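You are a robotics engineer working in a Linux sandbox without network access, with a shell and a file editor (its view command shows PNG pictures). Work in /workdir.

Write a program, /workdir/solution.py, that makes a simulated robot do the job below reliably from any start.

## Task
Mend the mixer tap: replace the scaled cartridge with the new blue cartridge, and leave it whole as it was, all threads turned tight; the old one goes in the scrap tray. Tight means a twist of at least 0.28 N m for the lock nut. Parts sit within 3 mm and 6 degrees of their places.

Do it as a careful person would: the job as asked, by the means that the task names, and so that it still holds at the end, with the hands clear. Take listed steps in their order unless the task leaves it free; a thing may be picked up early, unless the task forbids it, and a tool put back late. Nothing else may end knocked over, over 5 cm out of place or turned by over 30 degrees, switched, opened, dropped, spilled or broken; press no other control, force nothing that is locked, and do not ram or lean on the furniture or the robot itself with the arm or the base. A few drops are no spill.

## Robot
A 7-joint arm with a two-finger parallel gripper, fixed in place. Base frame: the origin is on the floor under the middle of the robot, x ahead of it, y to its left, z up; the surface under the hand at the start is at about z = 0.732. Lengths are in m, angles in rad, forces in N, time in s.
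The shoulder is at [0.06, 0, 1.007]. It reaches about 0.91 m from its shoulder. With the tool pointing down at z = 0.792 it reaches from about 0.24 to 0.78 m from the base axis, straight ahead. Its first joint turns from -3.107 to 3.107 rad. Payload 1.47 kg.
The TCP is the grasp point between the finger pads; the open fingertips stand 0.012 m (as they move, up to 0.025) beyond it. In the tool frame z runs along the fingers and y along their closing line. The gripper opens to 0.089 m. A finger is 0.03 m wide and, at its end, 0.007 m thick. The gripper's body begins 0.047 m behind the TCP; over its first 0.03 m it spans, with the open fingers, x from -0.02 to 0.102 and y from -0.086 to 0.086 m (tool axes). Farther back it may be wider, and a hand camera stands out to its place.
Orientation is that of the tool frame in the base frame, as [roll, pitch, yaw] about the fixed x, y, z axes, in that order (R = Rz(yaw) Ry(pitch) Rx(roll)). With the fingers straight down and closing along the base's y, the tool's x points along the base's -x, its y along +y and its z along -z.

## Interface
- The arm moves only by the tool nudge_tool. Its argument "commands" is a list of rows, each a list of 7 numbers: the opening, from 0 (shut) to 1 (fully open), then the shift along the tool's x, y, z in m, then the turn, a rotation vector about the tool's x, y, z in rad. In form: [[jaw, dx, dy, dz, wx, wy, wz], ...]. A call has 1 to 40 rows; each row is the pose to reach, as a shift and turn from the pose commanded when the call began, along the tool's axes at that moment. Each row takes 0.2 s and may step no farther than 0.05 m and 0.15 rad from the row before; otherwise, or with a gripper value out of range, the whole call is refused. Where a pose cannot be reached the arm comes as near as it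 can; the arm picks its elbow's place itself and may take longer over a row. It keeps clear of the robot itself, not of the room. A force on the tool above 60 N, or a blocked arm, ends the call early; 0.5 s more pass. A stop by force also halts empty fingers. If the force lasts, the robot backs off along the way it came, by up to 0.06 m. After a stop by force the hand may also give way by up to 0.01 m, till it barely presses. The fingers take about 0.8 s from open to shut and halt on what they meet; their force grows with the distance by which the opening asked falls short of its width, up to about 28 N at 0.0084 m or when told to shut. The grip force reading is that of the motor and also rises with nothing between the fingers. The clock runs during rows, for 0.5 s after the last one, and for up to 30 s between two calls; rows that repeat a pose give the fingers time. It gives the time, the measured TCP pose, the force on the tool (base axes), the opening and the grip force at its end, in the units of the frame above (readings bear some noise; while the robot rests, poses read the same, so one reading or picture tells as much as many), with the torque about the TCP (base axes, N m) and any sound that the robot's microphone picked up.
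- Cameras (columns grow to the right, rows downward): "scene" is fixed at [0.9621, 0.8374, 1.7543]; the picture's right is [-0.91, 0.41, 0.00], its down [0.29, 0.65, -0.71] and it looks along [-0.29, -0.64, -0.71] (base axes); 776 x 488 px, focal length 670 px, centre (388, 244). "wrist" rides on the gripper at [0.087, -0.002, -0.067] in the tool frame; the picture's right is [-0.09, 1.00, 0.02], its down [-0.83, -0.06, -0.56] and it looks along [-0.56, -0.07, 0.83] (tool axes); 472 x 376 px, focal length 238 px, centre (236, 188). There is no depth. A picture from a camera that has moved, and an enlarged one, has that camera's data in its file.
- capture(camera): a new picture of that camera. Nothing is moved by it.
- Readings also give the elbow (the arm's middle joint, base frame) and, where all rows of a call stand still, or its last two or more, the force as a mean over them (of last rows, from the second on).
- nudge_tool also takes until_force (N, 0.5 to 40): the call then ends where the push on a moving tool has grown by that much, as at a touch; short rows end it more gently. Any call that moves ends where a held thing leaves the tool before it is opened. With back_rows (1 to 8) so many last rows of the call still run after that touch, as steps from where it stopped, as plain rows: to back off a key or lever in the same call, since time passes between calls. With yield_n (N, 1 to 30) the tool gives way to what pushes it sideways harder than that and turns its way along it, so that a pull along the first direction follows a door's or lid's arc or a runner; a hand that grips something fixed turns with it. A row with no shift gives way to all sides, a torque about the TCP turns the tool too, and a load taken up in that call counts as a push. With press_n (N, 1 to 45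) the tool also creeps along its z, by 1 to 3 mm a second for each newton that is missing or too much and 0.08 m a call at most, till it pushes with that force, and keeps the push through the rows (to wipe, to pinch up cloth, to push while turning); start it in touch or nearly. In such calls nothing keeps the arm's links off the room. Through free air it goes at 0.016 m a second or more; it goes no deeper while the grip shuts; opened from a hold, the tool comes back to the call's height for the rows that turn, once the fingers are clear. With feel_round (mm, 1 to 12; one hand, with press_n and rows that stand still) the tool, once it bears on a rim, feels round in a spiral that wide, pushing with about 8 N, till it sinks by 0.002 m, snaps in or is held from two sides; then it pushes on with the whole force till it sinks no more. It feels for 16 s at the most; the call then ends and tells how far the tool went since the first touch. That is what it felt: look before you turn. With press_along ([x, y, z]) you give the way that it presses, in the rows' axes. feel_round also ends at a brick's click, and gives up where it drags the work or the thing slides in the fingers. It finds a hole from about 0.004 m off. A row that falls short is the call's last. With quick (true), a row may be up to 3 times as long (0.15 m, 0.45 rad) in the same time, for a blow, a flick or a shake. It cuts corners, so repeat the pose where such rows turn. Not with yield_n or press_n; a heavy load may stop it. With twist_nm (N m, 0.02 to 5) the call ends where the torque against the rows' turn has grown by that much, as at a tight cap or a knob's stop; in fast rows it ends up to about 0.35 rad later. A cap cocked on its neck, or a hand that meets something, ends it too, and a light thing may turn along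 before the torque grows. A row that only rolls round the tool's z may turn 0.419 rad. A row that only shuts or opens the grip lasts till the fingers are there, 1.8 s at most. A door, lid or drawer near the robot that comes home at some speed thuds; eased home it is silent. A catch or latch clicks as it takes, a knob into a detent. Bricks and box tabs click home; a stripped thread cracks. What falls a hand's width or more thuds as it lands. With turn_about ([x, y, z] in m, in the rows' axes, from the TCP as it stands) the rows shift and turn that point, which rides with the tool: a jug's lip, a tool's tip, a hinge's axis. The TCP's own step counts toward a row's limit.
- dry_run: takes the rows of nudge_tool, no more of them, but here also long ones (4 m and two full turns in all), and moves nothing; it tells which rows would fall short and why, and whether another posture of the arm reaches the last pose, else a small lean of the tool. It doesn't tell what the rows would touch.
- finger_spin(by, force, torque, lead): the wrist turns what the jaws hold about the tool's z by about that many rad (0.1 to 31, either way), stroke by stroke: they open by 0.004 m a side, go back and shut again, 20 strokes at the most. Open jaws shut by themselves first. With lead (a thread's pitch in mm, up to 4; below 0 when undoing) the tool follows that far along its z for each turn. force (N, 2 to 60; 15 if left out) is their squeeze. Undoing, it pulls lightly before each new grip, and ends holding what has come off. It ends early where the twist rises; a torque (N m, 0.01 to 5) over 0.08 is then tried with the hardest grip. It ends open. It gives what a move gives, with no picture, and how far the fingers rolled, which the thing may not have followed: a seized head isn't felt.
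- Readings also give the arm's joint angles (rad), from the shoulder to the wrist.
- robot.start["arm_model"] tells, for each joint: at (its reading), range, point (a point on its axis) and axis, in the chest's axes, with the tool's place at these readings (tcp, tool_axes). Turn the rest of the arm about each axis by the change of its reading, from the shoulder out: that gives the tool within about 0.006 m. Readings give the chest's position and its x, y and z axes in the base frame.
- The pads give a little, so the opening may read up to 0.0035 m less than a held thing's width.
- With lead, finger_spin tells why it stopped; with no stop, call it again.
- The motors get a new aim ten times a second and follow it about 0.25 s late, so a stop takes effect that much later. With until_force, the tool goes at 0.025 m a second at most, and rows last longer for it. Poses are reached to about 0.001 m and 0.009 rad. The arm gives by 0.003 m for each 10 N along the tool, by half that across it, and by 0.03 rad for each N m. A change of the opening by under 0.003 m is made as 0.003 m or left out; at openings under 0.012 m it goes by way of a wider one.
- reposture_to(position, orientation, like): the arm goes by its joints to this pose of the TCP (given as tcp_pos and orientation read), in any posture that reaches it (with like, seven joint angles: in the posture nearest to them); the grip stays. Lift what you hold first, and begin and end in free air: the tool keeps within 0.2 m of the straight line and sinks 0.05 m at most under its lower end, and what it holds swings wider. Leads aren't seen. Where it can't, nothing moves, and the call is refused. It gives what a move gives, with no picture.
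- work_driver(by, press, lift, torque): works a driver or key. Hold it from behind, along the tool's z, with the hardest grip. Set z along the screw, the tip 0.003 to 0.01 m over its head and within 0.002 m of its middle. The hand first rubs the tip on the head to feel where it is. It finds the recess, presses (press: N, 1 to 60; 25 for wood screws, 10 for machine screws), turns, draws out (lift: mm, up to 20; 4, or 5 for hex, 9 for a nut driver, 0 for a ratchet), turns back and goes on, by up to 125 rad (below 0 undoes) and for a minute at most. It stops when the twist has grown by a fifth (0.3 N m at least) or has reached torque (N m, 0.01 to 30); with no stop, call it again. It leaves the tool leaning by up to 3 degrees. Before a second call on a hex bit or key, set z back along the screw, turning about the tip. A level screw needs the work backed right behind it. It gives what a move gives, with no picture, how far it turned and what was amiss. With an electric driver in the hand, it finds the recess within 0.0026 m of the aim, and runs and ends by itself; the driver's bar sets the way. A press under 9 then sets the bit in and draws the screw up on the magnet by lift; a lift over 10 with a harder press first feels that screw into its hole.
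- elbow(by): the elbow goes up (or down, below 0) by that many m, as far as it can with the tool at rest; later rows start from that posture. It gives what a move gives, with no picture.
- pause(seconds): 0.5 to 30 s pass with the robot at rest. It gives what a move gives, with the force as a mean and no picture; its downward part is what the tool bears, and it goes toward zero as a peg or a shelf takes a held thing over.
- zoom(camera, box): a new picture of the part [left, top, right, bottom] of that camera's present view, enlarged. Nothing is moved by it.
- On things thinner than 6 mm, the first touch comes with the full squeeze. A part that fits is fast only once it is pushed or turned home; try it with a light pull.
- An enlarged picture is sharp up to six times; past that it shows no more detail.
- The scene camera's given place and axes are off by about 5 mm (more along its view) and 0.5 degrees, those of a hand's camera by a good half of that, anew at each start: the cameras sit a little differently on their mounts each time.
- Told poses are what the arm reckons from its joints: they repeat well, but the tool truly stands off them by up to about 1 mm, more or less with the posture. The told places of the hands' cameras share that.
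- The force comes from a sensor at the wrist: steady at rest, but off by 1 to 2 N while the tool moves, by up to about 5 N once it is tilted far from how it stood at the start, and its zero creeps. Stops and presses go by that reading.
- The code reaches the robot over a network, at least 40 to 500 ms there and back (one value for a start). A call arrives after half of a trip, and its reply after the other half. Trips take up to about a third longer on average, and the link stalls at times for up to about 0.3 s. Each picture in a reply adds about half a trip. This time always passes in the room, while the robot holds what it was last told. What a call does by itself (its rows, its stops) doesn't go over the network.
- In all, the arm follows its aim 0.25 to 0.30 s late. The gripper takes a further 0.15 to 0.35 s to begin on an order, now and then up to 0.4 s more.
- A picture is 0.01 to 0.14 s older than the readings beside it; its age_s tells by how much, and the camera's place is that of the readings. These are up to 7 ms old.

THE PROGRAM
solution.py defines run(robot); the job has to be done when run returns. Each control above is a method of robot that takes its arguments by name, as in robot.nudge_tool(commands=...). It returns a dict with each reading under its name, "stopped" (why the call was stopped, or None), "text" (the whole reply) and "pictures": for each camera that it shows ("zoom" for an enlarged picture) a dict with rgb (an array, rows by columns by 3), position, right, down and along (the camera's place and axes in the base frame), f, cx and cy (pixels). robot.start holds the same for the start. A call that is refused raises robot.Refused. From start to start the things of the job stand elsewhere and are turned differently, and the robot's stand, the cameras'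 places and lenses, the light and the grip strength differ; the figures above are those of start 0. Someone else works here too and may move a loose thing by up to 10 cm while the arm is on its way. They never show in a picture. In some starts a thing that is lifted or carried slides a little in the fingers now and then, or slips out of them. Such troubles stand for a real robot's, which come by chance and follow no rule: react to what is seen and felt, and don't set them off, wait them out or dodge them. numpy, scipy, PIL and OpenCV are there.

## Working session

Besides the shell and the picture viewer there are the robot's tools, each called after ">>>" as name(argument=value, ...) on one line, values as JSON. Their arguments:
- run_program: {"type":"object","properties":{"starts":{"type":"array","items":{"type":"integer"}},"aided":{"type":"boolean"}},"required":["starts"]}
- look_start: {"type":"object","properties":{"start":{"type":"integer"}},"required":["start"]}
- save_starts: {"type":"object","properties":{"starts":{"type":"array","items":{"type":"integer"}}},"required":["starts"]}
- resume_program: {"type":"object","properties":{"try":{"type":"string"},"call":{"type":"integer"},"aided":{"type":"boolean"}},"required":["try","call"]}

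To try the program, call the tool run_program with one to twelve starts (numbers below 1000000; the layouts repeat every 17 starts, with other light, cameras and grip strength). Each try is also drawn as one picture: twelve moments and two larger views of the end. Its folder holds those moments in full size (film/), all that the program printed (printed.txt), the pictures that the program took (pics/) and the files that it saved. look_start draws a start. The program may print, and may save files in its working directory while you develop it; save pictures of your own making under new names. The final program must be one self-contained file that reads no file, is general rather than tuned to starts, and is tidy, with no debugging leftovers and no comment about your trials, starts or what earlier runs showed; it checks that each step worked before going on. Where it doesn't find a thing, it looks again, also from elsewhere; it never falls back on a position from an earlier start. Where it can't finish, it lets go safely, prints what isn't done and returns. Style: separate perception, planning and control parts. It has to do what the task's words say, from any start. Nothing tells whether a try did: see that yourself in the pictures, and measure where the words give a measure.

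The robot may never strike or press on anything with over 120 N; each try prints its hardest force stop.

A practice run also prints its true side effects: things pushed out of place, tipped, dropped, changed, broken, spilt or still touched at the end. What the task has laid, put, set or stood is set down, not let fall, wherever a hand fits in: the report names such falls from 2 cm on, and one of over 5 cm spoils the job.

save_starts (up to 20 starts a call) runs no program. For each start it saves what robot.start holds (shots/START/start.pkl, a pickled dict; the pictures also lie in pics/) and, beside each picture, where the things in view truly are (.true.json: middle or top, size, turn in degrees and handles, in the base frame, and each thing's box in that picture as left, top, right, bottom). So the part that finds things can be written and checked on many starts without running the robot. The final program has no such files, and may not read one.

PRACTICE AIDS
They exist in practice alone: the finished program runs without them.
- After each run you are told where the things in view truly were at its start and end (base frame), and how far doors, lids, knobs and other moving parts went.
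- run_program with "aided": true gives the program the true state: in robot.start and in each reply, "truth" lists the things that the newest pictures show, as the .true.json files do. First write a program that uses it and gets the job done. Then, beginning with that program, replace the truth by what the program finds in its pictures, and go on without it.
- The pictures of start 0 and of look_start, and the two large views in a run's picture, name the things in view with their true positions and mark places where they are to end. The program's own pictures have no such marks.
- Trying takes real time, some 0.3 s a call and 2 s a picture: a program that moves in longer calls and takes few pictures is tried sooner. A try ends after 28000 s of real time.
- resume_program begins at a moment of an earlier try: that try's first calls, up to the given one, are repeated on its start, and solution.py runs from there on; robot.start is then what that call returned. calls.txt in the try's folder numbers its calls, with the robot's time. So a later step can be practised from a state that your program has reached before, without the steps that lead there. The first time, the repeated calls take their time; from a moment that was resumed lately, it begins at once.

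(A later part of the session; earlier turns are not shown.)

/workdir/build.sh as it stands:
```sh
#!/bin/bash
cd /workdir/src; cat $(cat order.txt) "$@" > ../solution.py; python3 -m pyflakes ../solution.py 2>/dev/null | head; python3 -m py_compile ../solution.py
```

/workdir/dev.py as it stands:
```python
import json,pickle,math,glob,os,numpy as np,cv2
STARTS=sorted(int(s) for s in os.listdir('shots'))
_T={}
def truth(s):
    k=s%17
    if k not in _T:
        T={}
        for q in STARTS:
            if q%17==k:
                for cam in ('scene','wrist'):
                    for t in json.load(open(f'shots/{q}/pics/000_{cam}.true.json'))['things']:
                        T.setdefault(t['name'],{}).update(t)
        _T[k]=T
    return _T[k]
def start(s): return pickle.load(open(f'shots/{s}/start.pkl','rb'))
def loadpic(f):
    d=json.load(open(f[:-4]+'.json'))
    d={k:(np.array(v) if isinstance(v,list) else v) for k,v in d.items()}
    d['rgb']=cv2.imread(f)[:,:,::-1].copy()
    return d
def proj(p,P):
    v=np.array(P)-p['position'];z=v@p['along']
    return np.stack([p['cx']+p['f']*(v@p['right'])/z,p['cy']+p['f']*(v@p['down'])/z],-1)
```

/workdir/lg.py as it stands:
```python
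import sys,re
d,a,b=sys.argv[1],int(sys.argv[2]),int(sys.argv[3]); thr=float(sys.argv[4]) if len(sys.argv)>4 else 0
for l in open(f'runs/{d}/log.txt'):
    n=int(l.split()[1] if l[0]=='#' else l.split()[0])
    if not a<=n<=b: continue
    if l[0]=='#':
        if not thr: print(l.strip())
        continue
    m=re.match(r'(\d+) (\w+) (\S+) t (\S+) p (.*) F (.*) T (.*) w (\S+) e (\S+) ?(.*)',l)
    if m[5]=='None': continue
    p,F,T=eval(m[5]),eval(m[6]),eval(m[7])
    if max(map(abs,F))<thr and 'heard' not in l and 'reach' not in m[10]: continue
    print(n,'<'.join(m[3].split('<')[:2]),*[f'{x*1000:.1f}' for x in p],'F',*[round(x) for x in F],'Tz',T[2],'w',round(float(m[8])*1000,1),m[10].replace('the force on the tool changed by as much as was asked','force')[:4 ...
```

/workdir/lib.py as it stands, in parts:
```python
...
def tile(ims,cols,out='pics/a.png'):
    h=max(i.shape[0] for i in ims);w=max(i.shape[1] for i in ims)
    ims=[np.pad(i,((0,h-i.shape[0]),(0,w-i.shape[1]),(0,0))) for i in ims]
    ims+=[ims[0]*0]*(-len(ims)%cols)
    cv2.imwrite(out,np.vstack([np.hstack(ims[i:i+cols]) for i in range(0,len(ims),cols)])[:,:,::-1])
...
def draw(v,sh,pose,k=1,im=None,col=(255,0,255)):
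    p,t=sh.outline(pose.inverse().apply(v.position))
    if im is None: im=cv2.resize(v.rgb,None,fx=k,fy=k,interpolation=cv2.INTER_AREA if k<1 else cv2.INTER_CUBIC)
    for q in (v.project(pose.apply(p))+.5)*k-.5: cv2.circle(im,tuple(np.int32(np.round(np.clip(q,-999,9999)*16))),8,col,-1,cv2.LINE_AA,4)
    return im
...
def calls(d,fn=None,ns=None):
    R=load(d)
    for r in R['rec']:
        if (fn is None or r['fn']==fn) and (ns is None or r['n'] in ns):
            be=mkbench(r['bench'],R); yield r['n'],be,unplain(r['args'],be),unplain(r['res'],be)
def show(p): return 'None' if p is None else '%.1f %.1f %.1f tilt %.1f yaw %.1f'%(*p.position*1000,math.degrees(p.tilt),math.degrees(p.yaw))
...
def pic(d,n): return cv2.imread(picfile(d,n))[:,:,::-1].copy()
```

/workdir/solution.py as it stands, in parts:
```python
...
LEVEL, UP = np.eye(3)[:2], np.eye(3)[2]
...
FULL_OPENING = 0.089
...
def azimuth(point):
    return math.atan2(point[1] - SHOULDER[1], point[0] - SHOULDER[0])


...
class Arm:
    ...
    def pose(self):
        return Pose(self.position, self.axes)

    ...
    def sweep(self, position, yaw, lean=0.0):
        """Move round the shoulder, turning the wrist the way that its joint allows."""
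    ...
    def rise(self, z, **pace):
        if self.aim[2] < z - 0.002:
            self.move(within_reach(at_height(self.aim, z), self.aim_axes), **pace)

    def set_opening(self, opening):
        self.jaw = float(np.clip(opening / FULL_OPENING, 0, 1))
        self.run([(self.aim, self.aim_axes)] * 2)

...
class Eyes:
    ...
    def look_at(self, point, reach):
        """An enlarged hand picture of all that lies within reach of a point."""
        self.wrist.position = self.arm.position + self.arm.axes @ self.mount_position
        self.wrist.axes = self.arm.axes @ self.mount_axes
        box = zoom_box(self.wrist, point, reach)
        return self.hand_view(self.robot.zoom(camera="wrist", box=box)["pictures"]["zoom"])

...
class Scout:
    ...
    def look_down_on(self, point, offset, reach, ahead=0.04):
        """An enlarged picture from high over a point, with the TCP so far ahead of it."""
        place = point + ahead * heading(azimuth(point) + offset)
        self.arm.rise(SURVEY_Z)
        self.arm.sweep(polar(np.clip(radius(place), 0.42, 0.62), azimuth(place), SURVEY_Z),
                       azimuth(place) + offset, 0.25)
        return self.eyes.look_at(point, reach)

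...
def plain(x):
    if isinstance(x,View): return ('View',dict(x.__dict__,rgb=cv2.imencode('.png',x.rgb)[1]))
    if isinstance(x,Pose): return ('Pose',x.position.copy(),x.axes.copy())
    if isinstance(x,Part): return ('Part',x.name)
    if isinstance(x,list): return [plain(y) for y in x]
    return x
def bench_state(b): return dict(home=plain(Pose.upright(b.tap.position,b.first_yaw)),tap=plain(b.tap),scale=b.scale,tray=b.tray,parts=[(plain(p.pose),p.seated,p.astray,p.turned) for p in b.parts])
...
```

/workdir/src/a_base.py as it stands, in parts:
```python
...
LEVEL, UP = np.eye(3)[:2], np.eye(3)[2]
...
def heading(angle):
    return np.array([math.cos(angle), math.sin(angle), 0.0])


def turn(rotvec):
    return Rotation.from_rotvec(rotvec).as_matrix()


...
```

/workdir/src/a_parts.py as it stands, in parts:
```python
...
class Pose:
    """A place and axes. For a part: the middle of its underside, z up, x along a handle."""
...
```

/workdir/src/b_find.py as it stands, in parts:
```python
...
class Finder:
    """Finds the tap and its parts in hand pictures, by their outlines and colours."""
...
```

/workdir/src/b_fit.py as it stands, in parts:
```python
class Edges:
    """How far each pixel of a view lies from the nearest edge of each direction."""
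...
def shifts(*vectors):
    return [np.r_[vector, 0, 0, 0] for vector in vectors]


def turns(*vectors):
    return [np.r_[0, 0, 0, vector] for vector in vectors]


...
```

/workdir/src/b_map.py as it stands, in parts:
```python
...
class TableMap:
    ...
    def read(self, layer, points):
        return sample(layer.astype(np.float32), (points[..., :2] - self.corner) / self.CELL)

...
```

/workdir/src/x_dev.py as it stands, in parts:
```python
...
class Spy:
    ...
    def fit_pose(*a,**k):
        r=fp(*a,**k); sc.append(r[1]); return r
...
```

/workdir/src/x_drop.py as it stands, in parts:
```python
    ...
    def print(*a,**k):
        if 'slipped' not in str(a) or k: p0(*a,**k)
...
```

>>> run_program(starts=[312,313,314,315,316,317,318,319], aided=true)

```text
start 312: the program ran to its end; ended at 205 s after 117 calls; force stops 0; side effects: none; picture: runs/036_start312/film.png
truly, at the start (base frame, m): blue cartridge middle [0.235, 0.718, 0.783], turned 178.0 degrees; cover dome middle [0.366, 0.542, 0.865], turned -131.0 degrees; tap lever middle [0.341, 0.564, 0.889], turned -131.0 degrees; scrap tray top [0.515, 0.435, 0.747], turned -110.0 degrees; mixer tap leaflet middle [0.29, 0.307, 0.866], turned 146.0 degrees; scrap tray middle [0.515, 0.435, 0.754], turned -110.0 degrees; mixer tap middle [0.343, 0.562, 0.799], turned -131.0 degrees
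truly, at the end (base frame, m): blue cartridge middle [0.235, 0.718, 0.783], turned 178.0 degrees; cover dome middle [0.366, 0.542, 0.865], turned -131.0 degrees; tap lever middle [0.231, 0.568, 0.768], turned -124.0 degrees; scaled cartridge middle [0.366, 0.543, 0.853], turned -131.0 degrees; scrap tray top [0.515, 0.435, 0.747], turned -110.0 degrees; mixer tap middle [0.343, 0.562, 0.799], turned -131.0 degrees; green work board middle [0.38, 0.581, 0.739], turned 146.0 degrees; mixer tap leaflet middle [0.29, 0.307, 0.866], turned 146.0 degrees; scrap tray middle [0.515, 0.435, 0.754], turned -110.0 degrees
Stopped: the lever was not found. Not done: take off the lever; take off the dome; unscrew the lock nut; put the old cartridge in the tray; insert the new cartridge; screw the lock nut tight; push on the dome; push on the lever.

start 313: the program ran to its end; ended at 181 s after 84 calls; force stops 0; side effects: none; picture: runs/036_start313/film.png
truly, at the start (base frame, m): blue cartridge middle [0.044, 0.658, 0.79], turned -124.0 degrees; cover dome middle [0.34, 0.57, 0.874], turned -128.0 degrees; tap lever middle [0.314, 0.591, 0.899], turned -128.0 degrees; scrap tray top [0.441, 0.428, 0.752], turned 29.0 degrees; mixer tap leaflet middle [0.164, 0.379, 0.871], turned 146.0 degrees; scrap tray middle [0.441, 0.428, 0.759], turned 29.0 degrees; mixer tap middle [0.316, 0.59, 0.806], turned -128.0 degrees; green work board middle [0.317, 0.613, 0.744], turned 147.0 degrees
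truly, at the end (base frame, m): blue cartridge middle [0.044, 0.658, 0.79], turned -124.0 degrees; cover dome middle [0.34, 0.57, 0.874], turned -128.0 degrees; tap lever middle [0.231, 0.886, 0.755], turned 105.0 degrees; scaled cartridge middle [0.34, 0.57, 0.862], turned -128.0 degrees; scrap tray top [0.441, 0.428, 0.752], turned 29.0 degrees; mixer tap middle [0.316, 0.59, 0.806], turned -128.0 degrees; green work board middle [0.317, 0.613, 0.744], turned 147.0 degrees; mixer tap leaflet middle [0.164, 0.379, 0.871], turned 146.0 degrees; scrap tray middle [0.441, 0.428, 0.759], turned 29.0 degrees
Stopped: the lever was not found. Not done: take off the lever; take off the dome; unscrew the lock nut; put the old cartridge in the tray; insert the new cartridge; screw the lock nut tight; push on the dome; push on the lever.

start 314: the program ran to its end; ended at 255 s after 125 calls; force stops 0; side effects: none; picture: runs/036_start314/film.png
truly, at the start (base frame, m): blue cartridge middle [0.442, 0.523, 0.788], turned 47.0 degrees; cover dome middle [0.522, 0.357, 0.871], turned -134.0 degrees; tap lever middle [0.497, 0.38, 0.896], turned -134.0 degrees; scrap tray top [0.619, 0.142, 0.751], turned -33.0 degrees; mixer tap leaflet middle [0.282, 0.274, 0.869], turned 123.0 degrees
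truly, at the end (base frame, m): blue cartridge middle [0.442, 0.523, 0.788], turned 47.0 degrees; cover dome middle [0.521, 0.356, 0.871], turned -134.0 degrees; tap lever middle [0.587, 0.346, 0.797], turned 66.0 degrees; scaled cartridge middle [0.522, 0.356, 0.859], turned -134.0 degrees; scrap tray top [0.619, 0.142, 0.751], turned -33.0 degrees; scrap tray middle [0.619, 0.142, 0.758], turned -33.0 degrees; mixer tap middle [0.499, 0.378, 0.804], turned -134.0 degrees; green work board middle [0.542, 0.382, 0.742], turned 123.0 degrees
Stopped: the lever was not found. Not done: take off the lever; take off the dome; unscrew the lock nut; put the old cartridge in the tray; insert the new cartridge; screw the lock nut tight; push on the dome; push on the lever.

start 315: the program ran to its end; ended at 274 s after 160 calls; force stops 0; side effects: none; picture: runs/036_start315/film.png
truly, at the start (base frame, m): blue cartridge middle [0.237, 0.704, 0.782], turned 172.0 degrees; cover dome middle [0.424, 0.499, 0.865], turned -148.0 degrees; tap lever middle [0.406, 0.527, 0.889], turned -148.0 degrees; scrap tray top [0.527, 0.37, 0.746], turned 100.0 degrees; mixer tap leaflet middle [0.243, 0.327, 0.865], turned 139.0 degrees; scrap tray middle [0.527, 0.37, 0.752], turned 100.0 degrees; mixer tap middle [0.407, 0.525, 0.798], turned -148.0 degrees
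truly, at the end (base frame, m): blue cartridge middle [0.237, 0.704, 0.782], turned 172.0 degrees; lock nut middle [0.424, 0.499, 0.859], turned -57.0 degrees; cover dome middle [0.623, 0.443, 0.752], turned -172.0 degrees; tap lever middle [0.236, 0.593, 0.754], turned -132.0 degrees; scaled cartridge middle [0.424, 0.499, 0.852], turned -147.0 degrees; scrap tray top [0.527, 0.37, 0.746], turned 100.0 degrees; scrap tray middle [0.527, 0.37, 0.752], turned 100.0 degrees; mixer tap middle [0.408, 0.525, 0.798], turned -147.0 degrees; green work board middle [0.41, 0.546, 0.737], turned 137.0 degrees; mixer tap leaflet middle [0.243, 0.327, 0.865], turned 139.0 degrees
Stopped: there is no free spot for the dome. Not done: take off the dome; unscrew the lock nut; put the old cartridge in the tray; insert the new cartridge; screw the lock nut tight; push on the dome; push on the lever.
156 mishap: None dome

start 316: the program ran to its end; ended at 231 s after 110 calls; force stops 0; side effects: none; picture: runs/036_start316/film.png
truly, at the start (base frame, m): blue cartridge middle [0.342, 0.667, 0.778], turned 169.0 degrees; cover dome middle [0.456, 0.48, 0.863], turned -153.0 degrees; tap lever middle [0.44, 0.51, 0.888], turned -153.0 degrees; scrap tray top [0.542, 0.291, 0.741], turned -32.0 degrees; mixer tap leaflet middle [0.229, 0.354, 0.86], turned 124.0 degrees; mixer tap middle [0.442, 0.508, 0.795], turned -153.0 degrees; green work board middle [0.457, 0.509, 0.732], turned 126.0 degrees
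truly, at the end (base frame, m): blue cartridge middle [0.342, 0.667, 0.778], turned 169.0 degrees; cover dome middle [0.456, 0.48, 0.863], turned -153.0 degrees; tap lever middle [0.52, 0.622, 0.749], turned 26.0 degrees; scaled cartridge middle [0.456, 0.48, 0.851], turned -153.0 degrees; scrap tray top [0.542, 0.291, 0.741], turned -32.0 degrees; mixer tap middle [0.442, 0.508, 0.795], turned -153.0 degrees; green work board middle [0.457, 0.509, 0.732], turned 126.0 degrees; mixer tap leaflet middle [0.229, 0.354, 0.86], turned 124.0 degrees; scrap tray middle [0.542, 0.291, 0.748], turned -32.0 degrees
Stopped: the lever was not found. Not done: take off the lever; take off the dome; unscrew the lock nut; put the old cartridge in the tray; insert the new cartridge; screw the lock nut tight; push on the dome; push on the lever.

start 317: the program ran to its end; ended at 175 s after 85 calls; force stops 0; side effects: none; picture: runs/036_start317/film.png
truly, at the start (base frame, m): blue cartridge middle [0.655, 0.139, 0.778], turned 59.0 degrees; cover dome middle [0.609, -0.033, 0.86], turned -174.0 degrees; tap lever middle [0.606, 0.0, 0.884], turned -174.0 degrees; scrap tray top [0.593, -0.213, 0.743], turned -27.0 degrees; mixer tap leaflet middle [0.379, -0.07, 0.861], turned 86.0 degrees
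truly, at the end (base frame, m): blue cartridge middle [0.655, 0.139, 0.778], turned 59.0 degrees; cover dome middle [0.609, -0.033, 0.86], turned -174.0 degrees; tap lever middle [0.408, 0.211, 0.74], turned 124.0 degrees; scaled cartridge middle [0.609, -0.033, 0.848], turned -174.0 degrees; scrap tray top [0.593, -0.213, 0.743], turned -27.0 degrees; mixer tap middle [0.606, -0.003, 0.794], turned -174.0 degrees; green work board middle [0.646, -0.018, 0.734], turned 89.0 degrees; mixer tap leaflet middle [0.379, -0.07, 0.861], turned 86.0 degrees
Stopped: the lever was not found. Not done: take off the lever; take off the dome; unscrew the lock nut; put the old cartridge in the tray; insert the new cartridge; screw the lock nut tight; push on the dome; push on the lever.

start 318: the program ran to its end; ended at 353 s after 213 calls; force stops 1, the hardest at 60 N; side effects: none; picture: runs/036_start318/film.png
truly, at the start (base frame, m): blue cartridge middle [0.046, 0.688, 0.791], turned 46.0 degrees; cover dome middle [0.274, 0.573, 0.878], turned -121.0 degrees; tap lever middle [0.244, 0.591, 0.904], turned -121.0 degrees; scrap tray top [0.459, 0.425, 0.753], turned 70.0 degrees; mixer tap leaflet middle [0.13, 0.394, 0.872], turned 145.0 degrees
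truly, at the end (base frame, m): blue cartridge middle [0.046, 0.688, 0.791], turned 46.0 degrees; lock nut middle [0.274, 0.573, 0.872], turned -22.0 degrees; cover dome middle [0.387, 0.247, 0.75], turned -127.0 degrees; tap lever middle [0.413, 0.588, 0.762], turned -146.0 degrees; scaled cartridge middle [0.274, 0.573, 0.865], turned -121.0 degrees; scrap tray top [0.459, 0.425, 0.753], turned 70.0 degrees; scrap tray middle [0.459, 0.425, 0.76], turned 70.0 degrees; face cloth middle [0.665, 0.189, 0.757], its own corners [[0.636, 0.14, 0.742], [0.562, 0.216, 0.758], [0.575, 0.273, 0.768], [0.733, 0.078, 0.742]], 29% lying open; mixer tap leaflet middle [0.13, 0.394, 0.872], turned 145.0 degrees
203 mishap: the arm was stopped on its way dome
208 mishap: the arm was stopped on its way dome
Stopped: there is no free spot for the dome. Not done: take off the dome; unscrew the lock nut; put the old cartridge in the tray; insert the new cartridge; screw the lock nut tight; push on the dome; push on the lever.
209 mishap: None dome

start 319: the program ran to its end; ended at 598 s after 345 calls; force stops 0; side effects: none; picture: runs/036_start319/film.png
truly, at the start (base frame, m): blue cartridge middle [0.145, 0.644, 0.771], turned -44.0 degrees; cover dome middle [0.44, 0.545, 0.857], turned -137.0 degrees; tap lever middle [0.417, 0.57, 0.883], turned -137.0 degrees; scrap tray top [0.576, 0.423, 0.733], turned -99.0 degrees; mixer tap leaflet middle [0.328, 0.328, 0.853], turned 145.0 degrees
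truly, at the end (base frame, m): blue cartridge middle [0.144, 0.644, 0.771], turned -44.0 degrees; lock nut middle [0.35, 0.567, 0.764], turned 12.0 degrees; cover dome middle [0.652, 0.311, 0.731], turned 6.0 degrees; tap lever middle [0.242, 0.669, 0.742], turned -131.0 degrees; scaled cartridge middle [0.429, 0.555, 0.845], turned -126.0 degrees; scrap tray top [0.575, 0.423, 0.733], turned -99.0 degrees; mixer tap middle [0.403, 0.574, 0.788], turned -126.0 degrees; green work board middle [0.434, 0.597, 0.725], turned 145.0 degrees; mixer tap leaflet middle [0.328, 0.328, 0.853], turned 145.0 degrees; scrap tray middle [0.575, 0.423, 0.74], turned -99.0 degrees
285 mishap: the nut is not where it was 
303 mishap: the fingers did not get round the nut 
313 mishap: the fingers did not get round the nut 
323 mishap: the fingers did not get round the nut 
328 mishap: the nut is not where it was 
Stopped: the arm was stopped on its way. Not done: unscrew the lock nut; put the old cartridge in the tray; insert the new cartridge; screw the lock nut tight; push on the dome; push on the lever.
```

```bash
cd /workdir && grep -h DROP runs/036*/log.txt | wc -l; grep DROP runs/036*/log.txt | grep -v 'tilt [0-3]$' | sed 's/runs.036_start//; s/.log.txt//' | tr -s ' '
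```

```text
17
312:# 92 DROP lever [181. 77. 111.] -> [119. 68. 24.] tilt 163
314:# 104 DROP lever [-120. -60. 67.] -> [-55. -38. 50.] tilt 125
315:# 101 DROP dome [-267. -105. 78.] -> [-269. -113. 0.] tilt 180
315:# 130 DROP dome [-146. -137. 193.] -> [-154. -137. 9.] tilt 180
316:# 89 DROP lever [102. 36. 176.] -> [ 91. -116. 11.] tilt 179
317:# 60 DROP lever [256. 18. 170.] -> [263. 176. 1.] tilt 179
318:# 148 DROP dome [-60. 20. 180.] -> [-130. 14. 10.] tilt 180
318:# 174 DROP dome [-130. 12. 108.] -> [-130. 14. 10.] tilt 180
```

```bash
cd /workdir && grep DROP runs/036*/log.txt | sed 's/runs.036_start//; s/.log.txt//' | tr -s ' '; python3 lg.py 036_start318 195 209 | cut -c1-150; python3 lg.py 036_start319 255 345 | grep -E '^#|stopped' | grep -v STATE | cut -c1-150
```

```text
312:# 62 DROP lever [181. 77. 31.] -> [215. 81. 12.] tilt 0
312:# 92 DROP lever [181. 77. 111.] -> [119. 68. 24.] tilt 163
314:# 73 DROP lever [-120. -60. 32.] -> [-158. -76. 13.] tilt 0
314:# 104 DROP lever [-120. -60. 67.] -> [-55. -38. 50.] tilt 125
315:# 101 DROP dome [-267. -105. 78.] -> [-269. -113. 0.] tilt 180
315:# 130 DROP dome [-146. -137. 193.] -> [-154. -137. 9.] tilt 180
316:# 60 DROP lever [-66. -54. 176.] -> [ -67. -110. 12.] tilt 0
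316:# 89 DROP lever [102. 36. 176.] -> [ 91. -116. 11.] tilt 179
317:# 60 DROP lever [256. 18. 170.] -> [263. 176. 1.] tilt 179
318:# 63 DROP lever [-145. -71. 68.] -> [-113. -79. 12.] tilt 0
318:# 89 DROP lever [-146. -69. 180.] -> [-116. -78. 12.] tilt 0
318:# 148 DROP dome [-60. 20. 180.] -> [-130. 14. 10.] tilt 180
318:# 174 DROP dome [-130. 12. 108.] -> [-130. 14. 10.] tilt 180
319:# 64 DROP lever [192. 57. 106.] -> [224. 58. 13.] tilt 0
319:# 90 DROP lever [189. 56. 66.] -> [222. 58. 13.] tilt 0
319:# 215 DROP nut [ 1. 1. 179.] -> [ -1. -0. 126.] tilt 0
319:# 266 DROP nut [ 84. 49. 178.] -> [71. 38. 35.] tilt 0
195 slide<take 379.4 493.3 776.6 F 0 0 0 Tz -0.01 w 51.1 
196 slide<take 380.4 494.1 780.8 F 0 0 0 Tz -0.01 w 51.1 
197 slide<take 380.3 493.9 784.5 F 0 0 0 Tz -0.01 w 51.1 
198 rise<take 379.7 493.6 955.5 F 0 0 0 Tz -0.01 w 51.1 
# 199 in_hand dome 0.8 0.1 3.4 tilt 10.0 yaw 117.3 sc 49 49 49 37
200 sweep<travel 571.3 290.1 954.8 F 0 0 0 Tz 0.0 w 51.1 
201 sweep<travel 432.7 211.4 956.0 F 0 0 0 Tz -0.01 w 51.1 
# 202 in_hand dome 1.0 0.1 3.2 tilt 10.1 yaw 117.3 sc 55
203 bring<set_down 441.7 220.1 976.0 F 0 -1 0 Tz 0.09 w 51.1 the wrist leant on something, up to 54 N
# 203 MISHAP the arm was stopped on its way
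204 back_out<transfer 441.3 219.6 986.3 F 0 0 0 Tz 0.02 w 51.1 hardest press of base, trunk or arm so f
# 204 STATE 1
205 sweep<travel 445.1 224.3 955.7 F 0 0 0 Tz -0.01 w 51.1 hardest press of base, trunk or arm so f
# 206 in_hand dome 1.0 0.1 3.2 tilt 10.1 yaw 117.3 sc 54
207 bring<set_down 446.4 224.7 957.1 F 0 -1 0 Tz 0.08 w 51.1 the wrist leant on something, up to 6 N 
208 close_in<bring 448.6 226.9 954.4 F 0 0 1 Tz 0.04 w 51.1 the wrist leant on something, up to 23 N
# 208 MISHAP the arm was stopped on its way
209 back_out<transfer 448.7 227.8 965.0 F 0 0 0 Tz 0.03 w 51.1 hardest press of base, trunk or arm so f
# 209 STATE 1
# 209 MISHAP None
# 263 in_hand nut 0.7 -0.0 29.6 tilt 179.5 yaw -106.0 sc 77
# 266 DROP nut [ 84.  49. 178.] -> [71. 38. 35.] tilt 0
# 267 MISHAP a part slipped out of the fingers
# 273 candidates nut 363.8 568.3 748.2 tilt 6.3 yaw 16.8 ; 399.8 641.0 770.8 tilt 90.2 yaw 43.7 ; 403.7 563.8 733.4 tilt 88.5 yaw -48.0 sc 81 48 46 42
# 277 any_way_up nut 363.6 569.9 748.9 tilt 1.4 yaw 16.7 sc 52 52 25 TRUE [0.364, 0.57, 0.764] tilt 0
# 277 approach nut [-15.  15.]
# 280 resting nut 362.8 569.7 748.9 tilt 1.4 yaw 16.3 sc 54 TRUE [0.364, 0.57, 0.764] tilt 0
# 283 resting nut 362.6 568.6 749.2 tilt 1.0 yaw 16.9 sc 48 TRUE [0.364, 0.57, 0.764] tilt 0
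# 285 resting nut None sc 34 TRUE [0.364, 0.57, 0.764] tilt 0
# 285 MISHAP the nut is not where it was
# 291 candidates nut 362.4 569.2 749.1 tilt 5.9 yaw -9.0 ; 443.4 542.3 842.7 tilt 16.1 yaw -8.9 ; 399.7 640.0 779.8 tilt 92.0 yaw 44.9 sc 69 67 48 47 
# 295 any_way_up nut 363.1 569.6 749.4 tilt 3.8 yaw -13.0 sc 52 52 27 TRUE [0.364, 0.57, 0.764] tilt 0
# 295 approach nut [45.  0.]
# 298 resting nut 363.7 568.7 749.4 tilt 3.8 yaw -14.1 sc 48 TRUE [0.364, 0.57, 0.764] tilt 0
# 301 resting nut 363.6 570.3 752.3 tilt 0.8 yaw -13.7 sc 61 TRUE [0.364, 0.57, 0.763] tilt 0
302 feel<reach_for 370.1 571.1 824.7 F -1 -2 2 Tz 0.0 w 58.8 stopped in row 3: force; the commanded p
# 303 resting nut 363.4 570.6 753.1 tilt 0.2 yaw -13.6 sc 64 TRUE [0.364, 0.57, 0.763] tilt 0
# 303 MISHAP the fingers did not get round the nut
# 305 approach nut [75.  0.]
# 308 resting nut 363.1 570.7 753.1 tilt 0.2 yaw -13.3 sc 62 TRUE [0.364, 0.57, 0.764] tilt 0
# 311 resting nut 363.2 570.6 753.2 tilt 0.1 yaw -13.8 sc 74 TRUE [0.364, 0.57, 0.763] tilt 0
312 feel<reach_for 372.4 573.0 828.5 F 0 -2 3 Tz -0.01 w 57.6 stopped in row 3: force; the commanded p
# 313 resting nut 362.6 570.5 752.5 tilt 0.2 yaw -13.4 sc 74 TRUE [0.364, 0.57, 0.763] tilt 0
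# 313 MISHAP the fingers did not get round the nut
# 315 approach nut [105.   0.]
# 318 resting nut 362.9 570.3 752.5 tilt 0.2 yaw -13.5 sc 64 TRUE [0.364, 0.57, 0.764] tilt 0
# 321 resting nut 361.7 569.8 753.1 tilt 0.1 yaw -12.9 sc 74 TRUE [0.363, 0.57, 0.763] tilt 0
322 feel<reach_for 378.2 574.0 828.0 F 0 -2 4 Tz -0.02 w 58.0 stopped in row 2: force; the commanded p
# 323 resting nut 361.4 569.2 753.0 tilt 0.6 yaw -12.9 sc 69 TRUE [0.362, 0.57, 0.763] tilt 0
# 323 MISHAP the fingers did not get round the nut
# 325 approach nut [-30.   5.]
# 328 resting nut None sc 20 TRUE [0.368, 0.576, 0.764] tilt 0
# 328 MISHAP the nut is not where it was
# 334 candidates nut 367.1 577.2 750.0 tilt 1.5 yaw 16.4 ; 446.9 549.2 845.4 tilt 13.6 yaw -25.3 ; 386.2 603.3 742.0 tilt 94.6 yaw -47.6 sc 82 67 50 4
# 338 any_way_up nut 367.4 577.2 749.9 tilt 1.3 yaw 15.7 sc 55 55 30 TRUE [0.368, 0.576, 0.764] tilt 0
# 338 approach nut [-45.   0.]
# 341 resting nut 366.3 576.1 749.9 tilt 1.3 yaw 15.4 sc 47 TRUE [0.368, 0.576, 0.764] tilt 0
343 close_in<reach_for 383.6 588.6 829.1 F -4 -5 3 Tz -0.45 w 59.5 stopped in row 2: the held thing left th
344 close_in<reach_for 361.1 570.9 832.7 F -2 -1 3 Tz 0.05 w 58.0 stopped in row 3: the held thing left th
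```

```bash
cd /workdir && cat > sp2.py <<'EOF'
import sys,glob,re,numpy as np
for d in sorted(sum((glob.glob(f'runs/{a}*') for a in sys.argv[1:]),[])):
    L=open(d+'/log.txt').read().split('\n'); prev=None; out=[]; ctx=''
    for l in L:
        w=l.split()
        if not w: continue
        if w[0]!='#':
            if 'set_opening<grip' in l: prev=None
            if w[1]=='zoom': ctx=w[2].split('<')[2] if w[2].count('<')>1 else ''
            if 'left the tool' in l and 'press' not in w[2]: out.append(w[0]+':OUT')
        elif w[2]=='in_hand' and 'None' not in w:
            i=w.index('tilt'); v=np.array([float(w[i-3]),float(w[i-1]),float(w[i+1])])
            if prev is not None and ctx in('take','bring') and (abs(v[1]-prev[1])>0.9 or abs(v[2]-prev[2])>2 or abs(v[0]-prev[0])>2): out.append('%s:%s dx%.1f dz%.1f dt%.1f'%(w[1],w[3],*(v-prev)))
            prev=v
    print(d[5:],'; '.join(out))
EOF
python3 sp2.py 030 031 032
```

```text
030_start0 60:lever dx-0.5 dz0.0 dt-2.6
030_start207 
031_start0 163:OUT; 466:lever dx-0.8 dz0.3 dt-2.8
031_start200 164:OUT; 279:OUT
031_start202 265:new dx0.7 dz1.2 dt-0.4
031_start205 254:new dx-0.2 dz1.1 dt0.7
031_start208 
031_start211 
032_start300 
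032_start301 
032_start302 244:new dx0.9 dz-1.6 dt0.7
032_start303 
032_start304 
032_start305 
032_start306 
032_start307 
032_start309 279:OUT; 309:new dx0.0 dz2.0 dt0.1; 524:lever dx-0.9 dz0.3 dt-4.3
032_start310 
032_start311 
```

```bash
cd /workdir && python3 lg.py 036_start313 55 64 | cut -c1-150; grep -E '^(59|60|61) ' runs/036_start313/log.txt | cut -c1-330; ls runs/032_start309/film runs/036_start318/film | head -20; python3 -c "
import cv2,glob,numpy as np
ims=[]
for f in ['runs/032_start309/film','runs/032_start300/film','runs/032_start306/film']:
    fs=sorted(glob.glob(f+'/*.png')); 
    for k in (3,4):
        im=cv2.imread(fs[k]); ims.append(cv2.resize(im[90:390,250:600],None,fx=1.3,fy=1.3,interpolation=cv2.INTER_CUBIC))
cv2.imwrite('pics/a.png',np.vstack([np.hstack(ims[:3]),np.hstack(ims[3:])]))"
```

```text
55 slide<draw_off 341.1 570.0 930.8 F 0 0 -1 Tz 0.01 w 43.9 
56 slide<draw_off 341.0 570.2 934.0 F 0 0 -1 Tz 0.01 w 43.9 
57 slide<draw_off 341.1 569.9 936.1 F 0 0 -1 Tz 0.0 w 43.9 
58 rise<take 341.1 569.3 951.9 F 0 0 -1 Tz 0.01 w 43.9 
# 59 in_hand lever 0.2 -0.4 28.0 tilt 179.5 yaw 0.1 sc 71
60 sweep<travel 173.3 674.9 951.6 F 0 0 -1 Tz 0.01 w 43.9 
# 61 in_hand lever 0.2 -0.3 27.9 tilt 179.5 yaw 0.1 sc 65
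62 bring<set_down 171.9 674.9 951.9 F 0 0 -1 Tz 0.01 w 43.9 
63 close_in<bring 172.1 675.0 877.8 F 0 0 0 Tz 0.01 w 20.5 heard: thud | stopped in row 5: the held
64 close_in<bring 171.7 674.9 877.7 F 0 0 0 Tz 0.01 w 0.0 
# 64 MISHAP a part slipped out of the fingers
59 zoom look_at<check_hold<take<transfer t None p None F None T None w None e 0 
60 nudge sweep<travel<bring<set_down t 111.8 p [0.1733, 0.6749, 0.9516] F [0.2, -0.1, -0.8] T [0.02, 0.01, 0.01] w 0.0439 e 1.1371 
61 zoom look_at<check_hold<bring<set_down t None p None F None T None w None e 0 
runs/032_start309/film:
00_0s.png
01_39s.png
02_64s.png
03_100s.png
04_142s.png
05_181s.png
06_257s.png
07_321s.png
08_444s.png
09_611s.png
10_679s.png
11_761s.png

runs/036_start318/film:
00_0s.png
01_16s.png
02_42s.png
03_63s.png
04_87s.png
```

View /workdir/pics/a.png

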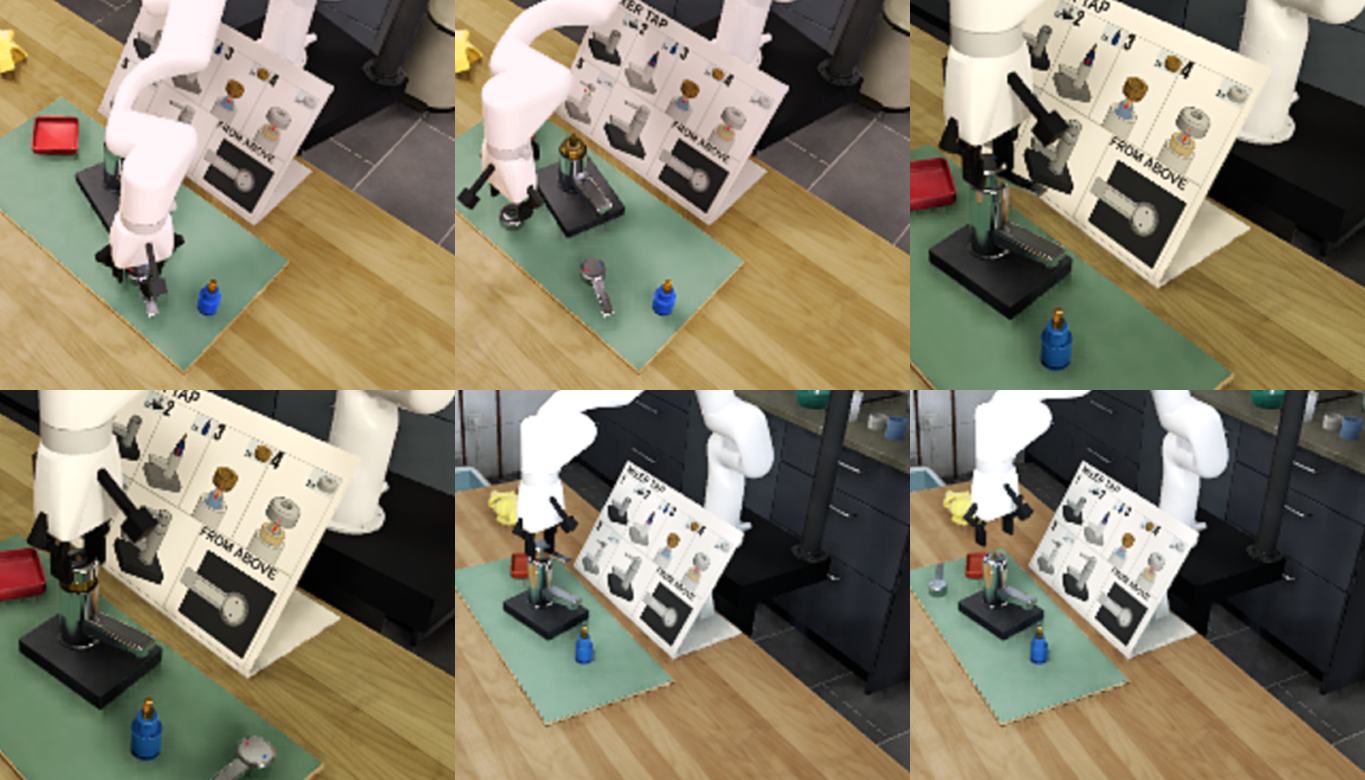

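```bash
cd /workdir && grep '^#' runs/036_start313/log.txt | tail -12 | sed 's/;.*sc/ sc/' | cut -c1-170; ls runs/036_start313/film; cat > u4.py <<'EOF'
from lib import *
import glob
ims=[cv2.imread(f)[60:436,150:622,::-1] for f in sorted(glob.glob('runs/036_start313/film/*.png'))[-5:-1]]
ims+=[pic('036_start313',61),pic('036_start313',70)]
tile(ims,3)
EOF
python3 u4.py
```

```text
# 59 in_hand lever 0.2 -0.4 28.0 tilt 179.5 yaw 0.1 sc 71 
# 61 in_hand lever 0.2 -0.3 27.9 tilt 179.5 yaw 0.1 sc 65 
# 64 MISHAP a part slipped out of the fingers
# 66 STATE 0
# 70 candidates lever  sc 52 52 49 37 TRUE [0.231, 0.886, 0.755] tilt 174
# 72 candidates lever  sc 49 45 45 45 TRUE [0.231, 0.886, 0.755] tilt 174
# 74 candidates lever  sc 30 27 17 17 TRUE [0.231, 0.886, 0.755] tilt 174
# 76 candidates lever  sc 57 56 51 44 TRUE [0.231, 0.886, 0.755] tilt 174
# 78 candidates lever  sc 58 51 50 47 TRUE [0.231, 0.886, 0.755] tilt 174
# 80 candidates lever  sc 48 48 48 47 TRUE [0.231, 0.886, 0.755] tilt 174
# 82 candidates lever  sc 64 55 46 43 TRUE [0.231, 0.886, 0.755] tilt 174
# 84 candidates lever  sc 42 40 38 37 TRUE [0.231, 0.886, 0.755] tilt 174
00_0s.png
01_10s.png
02_28s.png
03_40s.png
04_51s.png
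05_67s.png
06_86s.png
07_98s.png
08_112s.png
09_125s.png
10_159s.png
11_181s.png
```

View /workdir/pics/a.png

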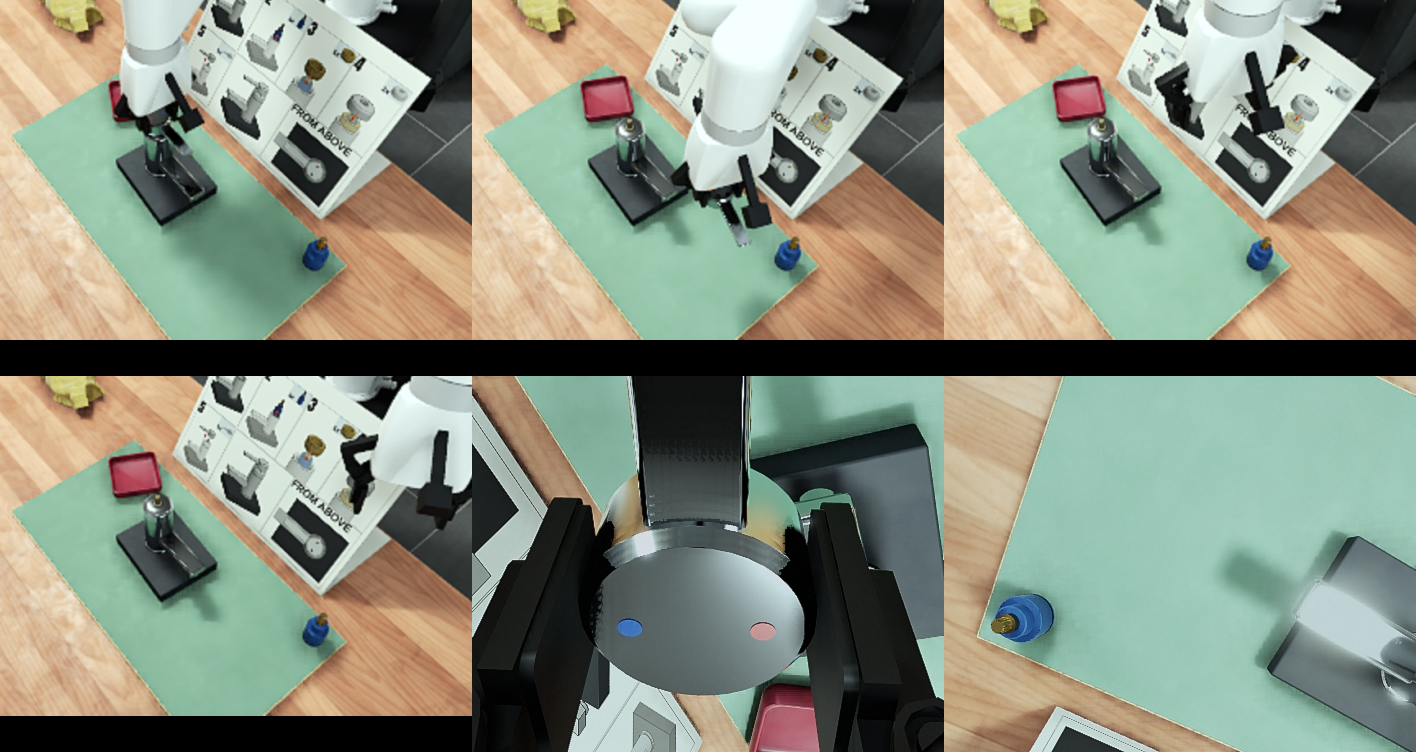

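```bash
cd /workdir && cat > src/x_p.py <<'EOF'

def prelude(job,spy):
    sc=job.scout; arm=job.arm; be=sc.bench; arm.set_opening(FULL_OPENING)
    sc.look_down_on(be.lever.pose.position,0,1.0); t=spy.truth['tap lever']; c=np.array(t['centre']); print(t)
    for off,h,lean in ((-1.2,0.3,.25),(1.2,0.3,.25),(1.2,0.13,0),(0,0.13,0),(-1.2,0.13,0),(0,0.05,-0.3),(-1.5,0.05,-0.3),(1.5,0.05,-0.3)):
        arm.rise(c[2]+0.2); arm.sweep(c+0.2*UP,azimuth(c)+off,lean); arm.sweep(c+h*UP,azimuth(c)+off,lean)
        spy.rec.append(dict(n=spy.n,fn='look',args=[plain(sc.eyes.look_at(c,0.065))],res=None,bench=bench_state(be)))
    raise KeyError
EOF
grep STATE runs/036_start316/log.txt; python3 mkres.py 036_start316:@92 && cat src/x_p.py >> solution.py
```

```text
# 39 STATE 0
# 63 STATE 0
# 92 STATE 0
036_start316 call 92
```

>>> resume_program(try="036_start316", call=92, aided=true)

```text
start 316: the program ran to its end; ended at 221 s after 25 calls; force stops 1, the hardest at 68 N; side effects: tap dome is still touched; picture: runs/037_start316/film.png
truly, at the start (base frame, m): blue cartridge middle [0.342, 0.667, 0.778], turned 169.0 degrees; cover dome middle [0.456, 0.48, 0.863], turned -153.0 degrees; tap lever middle [0.44, 0.51, 0.888], turned -153.0 degrees; scrap tray top [0.542, 0.291, 0.741], turned -32.0 degrees; mixer tap leaflet middle [0.229, 0.354, 0.86], turned 124.0 degrees; mixer tap middle [0.442, 0.508, 0.795], turned -153.0 degrees; green work board middle [0.457, 0.509, 0.732], turned 126.0 degrees
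truly, at the end (base frame, m): blue cartridge middle [0.342, 0.667, 0.778], turned 169.0 degrees; cover dome middle [0.457, 0.481, 0.863], turned -151.0 degrees; tap lever middle [0.52, 0.623, 0.749], turned 27.0 degrees; scaled cartridge middle [0.457, 0.482, 0.851], turned -153.0 degrees; scrap tray top [0.542, 0.291, 0.741], turned -32.0 degrees; mixer tap middle [0.443, 0.51, 0.795], turned -153.0 degrees; green work board middle [0.457, 0.509, 0.732], turned 126.0 degrees; scrap tray middle [0.542, 0.291, 0.748], turned -32.0 degrees; mixer tap leaflet middle [0.229, 0.354, 0.86], turned 124.0 degrees
{'name': 'tap lever', 'centre': [0.52, 0.622, 0.749], 'size': [0.044, 0.112, 0.025], 'yaw': 26.0, 'tilt': 179, 'foot_top_z': [0.735, 0.762], 'n': 97}
s(): prelude(job,spy)
                               ~~~~~~~^^^^^^^^^
  File "solution.py", line 1928, in prelude
    arm.rise(c[2]+0.2); arm.sweep(c+0.2*UP,azimuth(c)+off,lean); arm.sweep(c+h*UP,azimuth(c)+off,lean)
                                                                 ~~~~~~~~~^^^^^^^^^^^^^^^^^^^^^^^^^^^^
  File "solution.py", line 1032, in sweep
    self.go([(within_reach(polar(*s[:3]), tool_axes(*s[3:])), tool_axes(*s[3:])) for s in stages])
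    ~~~~~~~^^^^^^^^^^^^^^^^^^^^^^^^^^^^^^^^^^^^^^^^^^^^^^^^^^^^^^^^^^^^^^^^^^^^^^^^^^^^^^^^^^^^^^^
  File "solution.py", line 1020, in go
    raise Mishap("the arm was stopped on its way")
<run_path>.Mishap: the arm was stopped on its way
```

```bash
cd /workdir && cat > u5.py <<'EOF'
from lib import *
C=list(calls('037_start316','look')); be=C[0][1]; vs=[c[2][0] for c in C]; print(len(vs),be.scale)
F=Finder(be); sh=F.shapes[be.lever]; E=[Edges(v) for v in vs]
best=None
for sg in (1,-1):
    yaw=math.radians(26+90*sg); ax=turn(yaw*UP)@np.diag([1,-1,-1.])
    g=Pose(np.array([.52,.622,.761])-0.034*heading(yaw),ax)
    p,s=fit_pose(E[:5],sh,g,shifts(*.002*np.eye(3))+turns(*.03*LEVEL)); print(show(p),s)
    if best is None or s>best[1]: best=(p,s)
pickle.dump((best[0].position,best[0].axes),open('/tmp/lev.pkl','wb'))
tile([draw(v,sh,best[0]) for v in vs[1:7]],3)
EOF
OMP_NUM_THREADS=1 python3 u5.py
```

```text
5 0.9576725871795444
535.0 592.0 759.8 tilt 178.5 yaw 116.0 0.47616374082428053
518.8 650.7 755.6 tilt 173.9 yaw -64.1 0.05951605136720937
```

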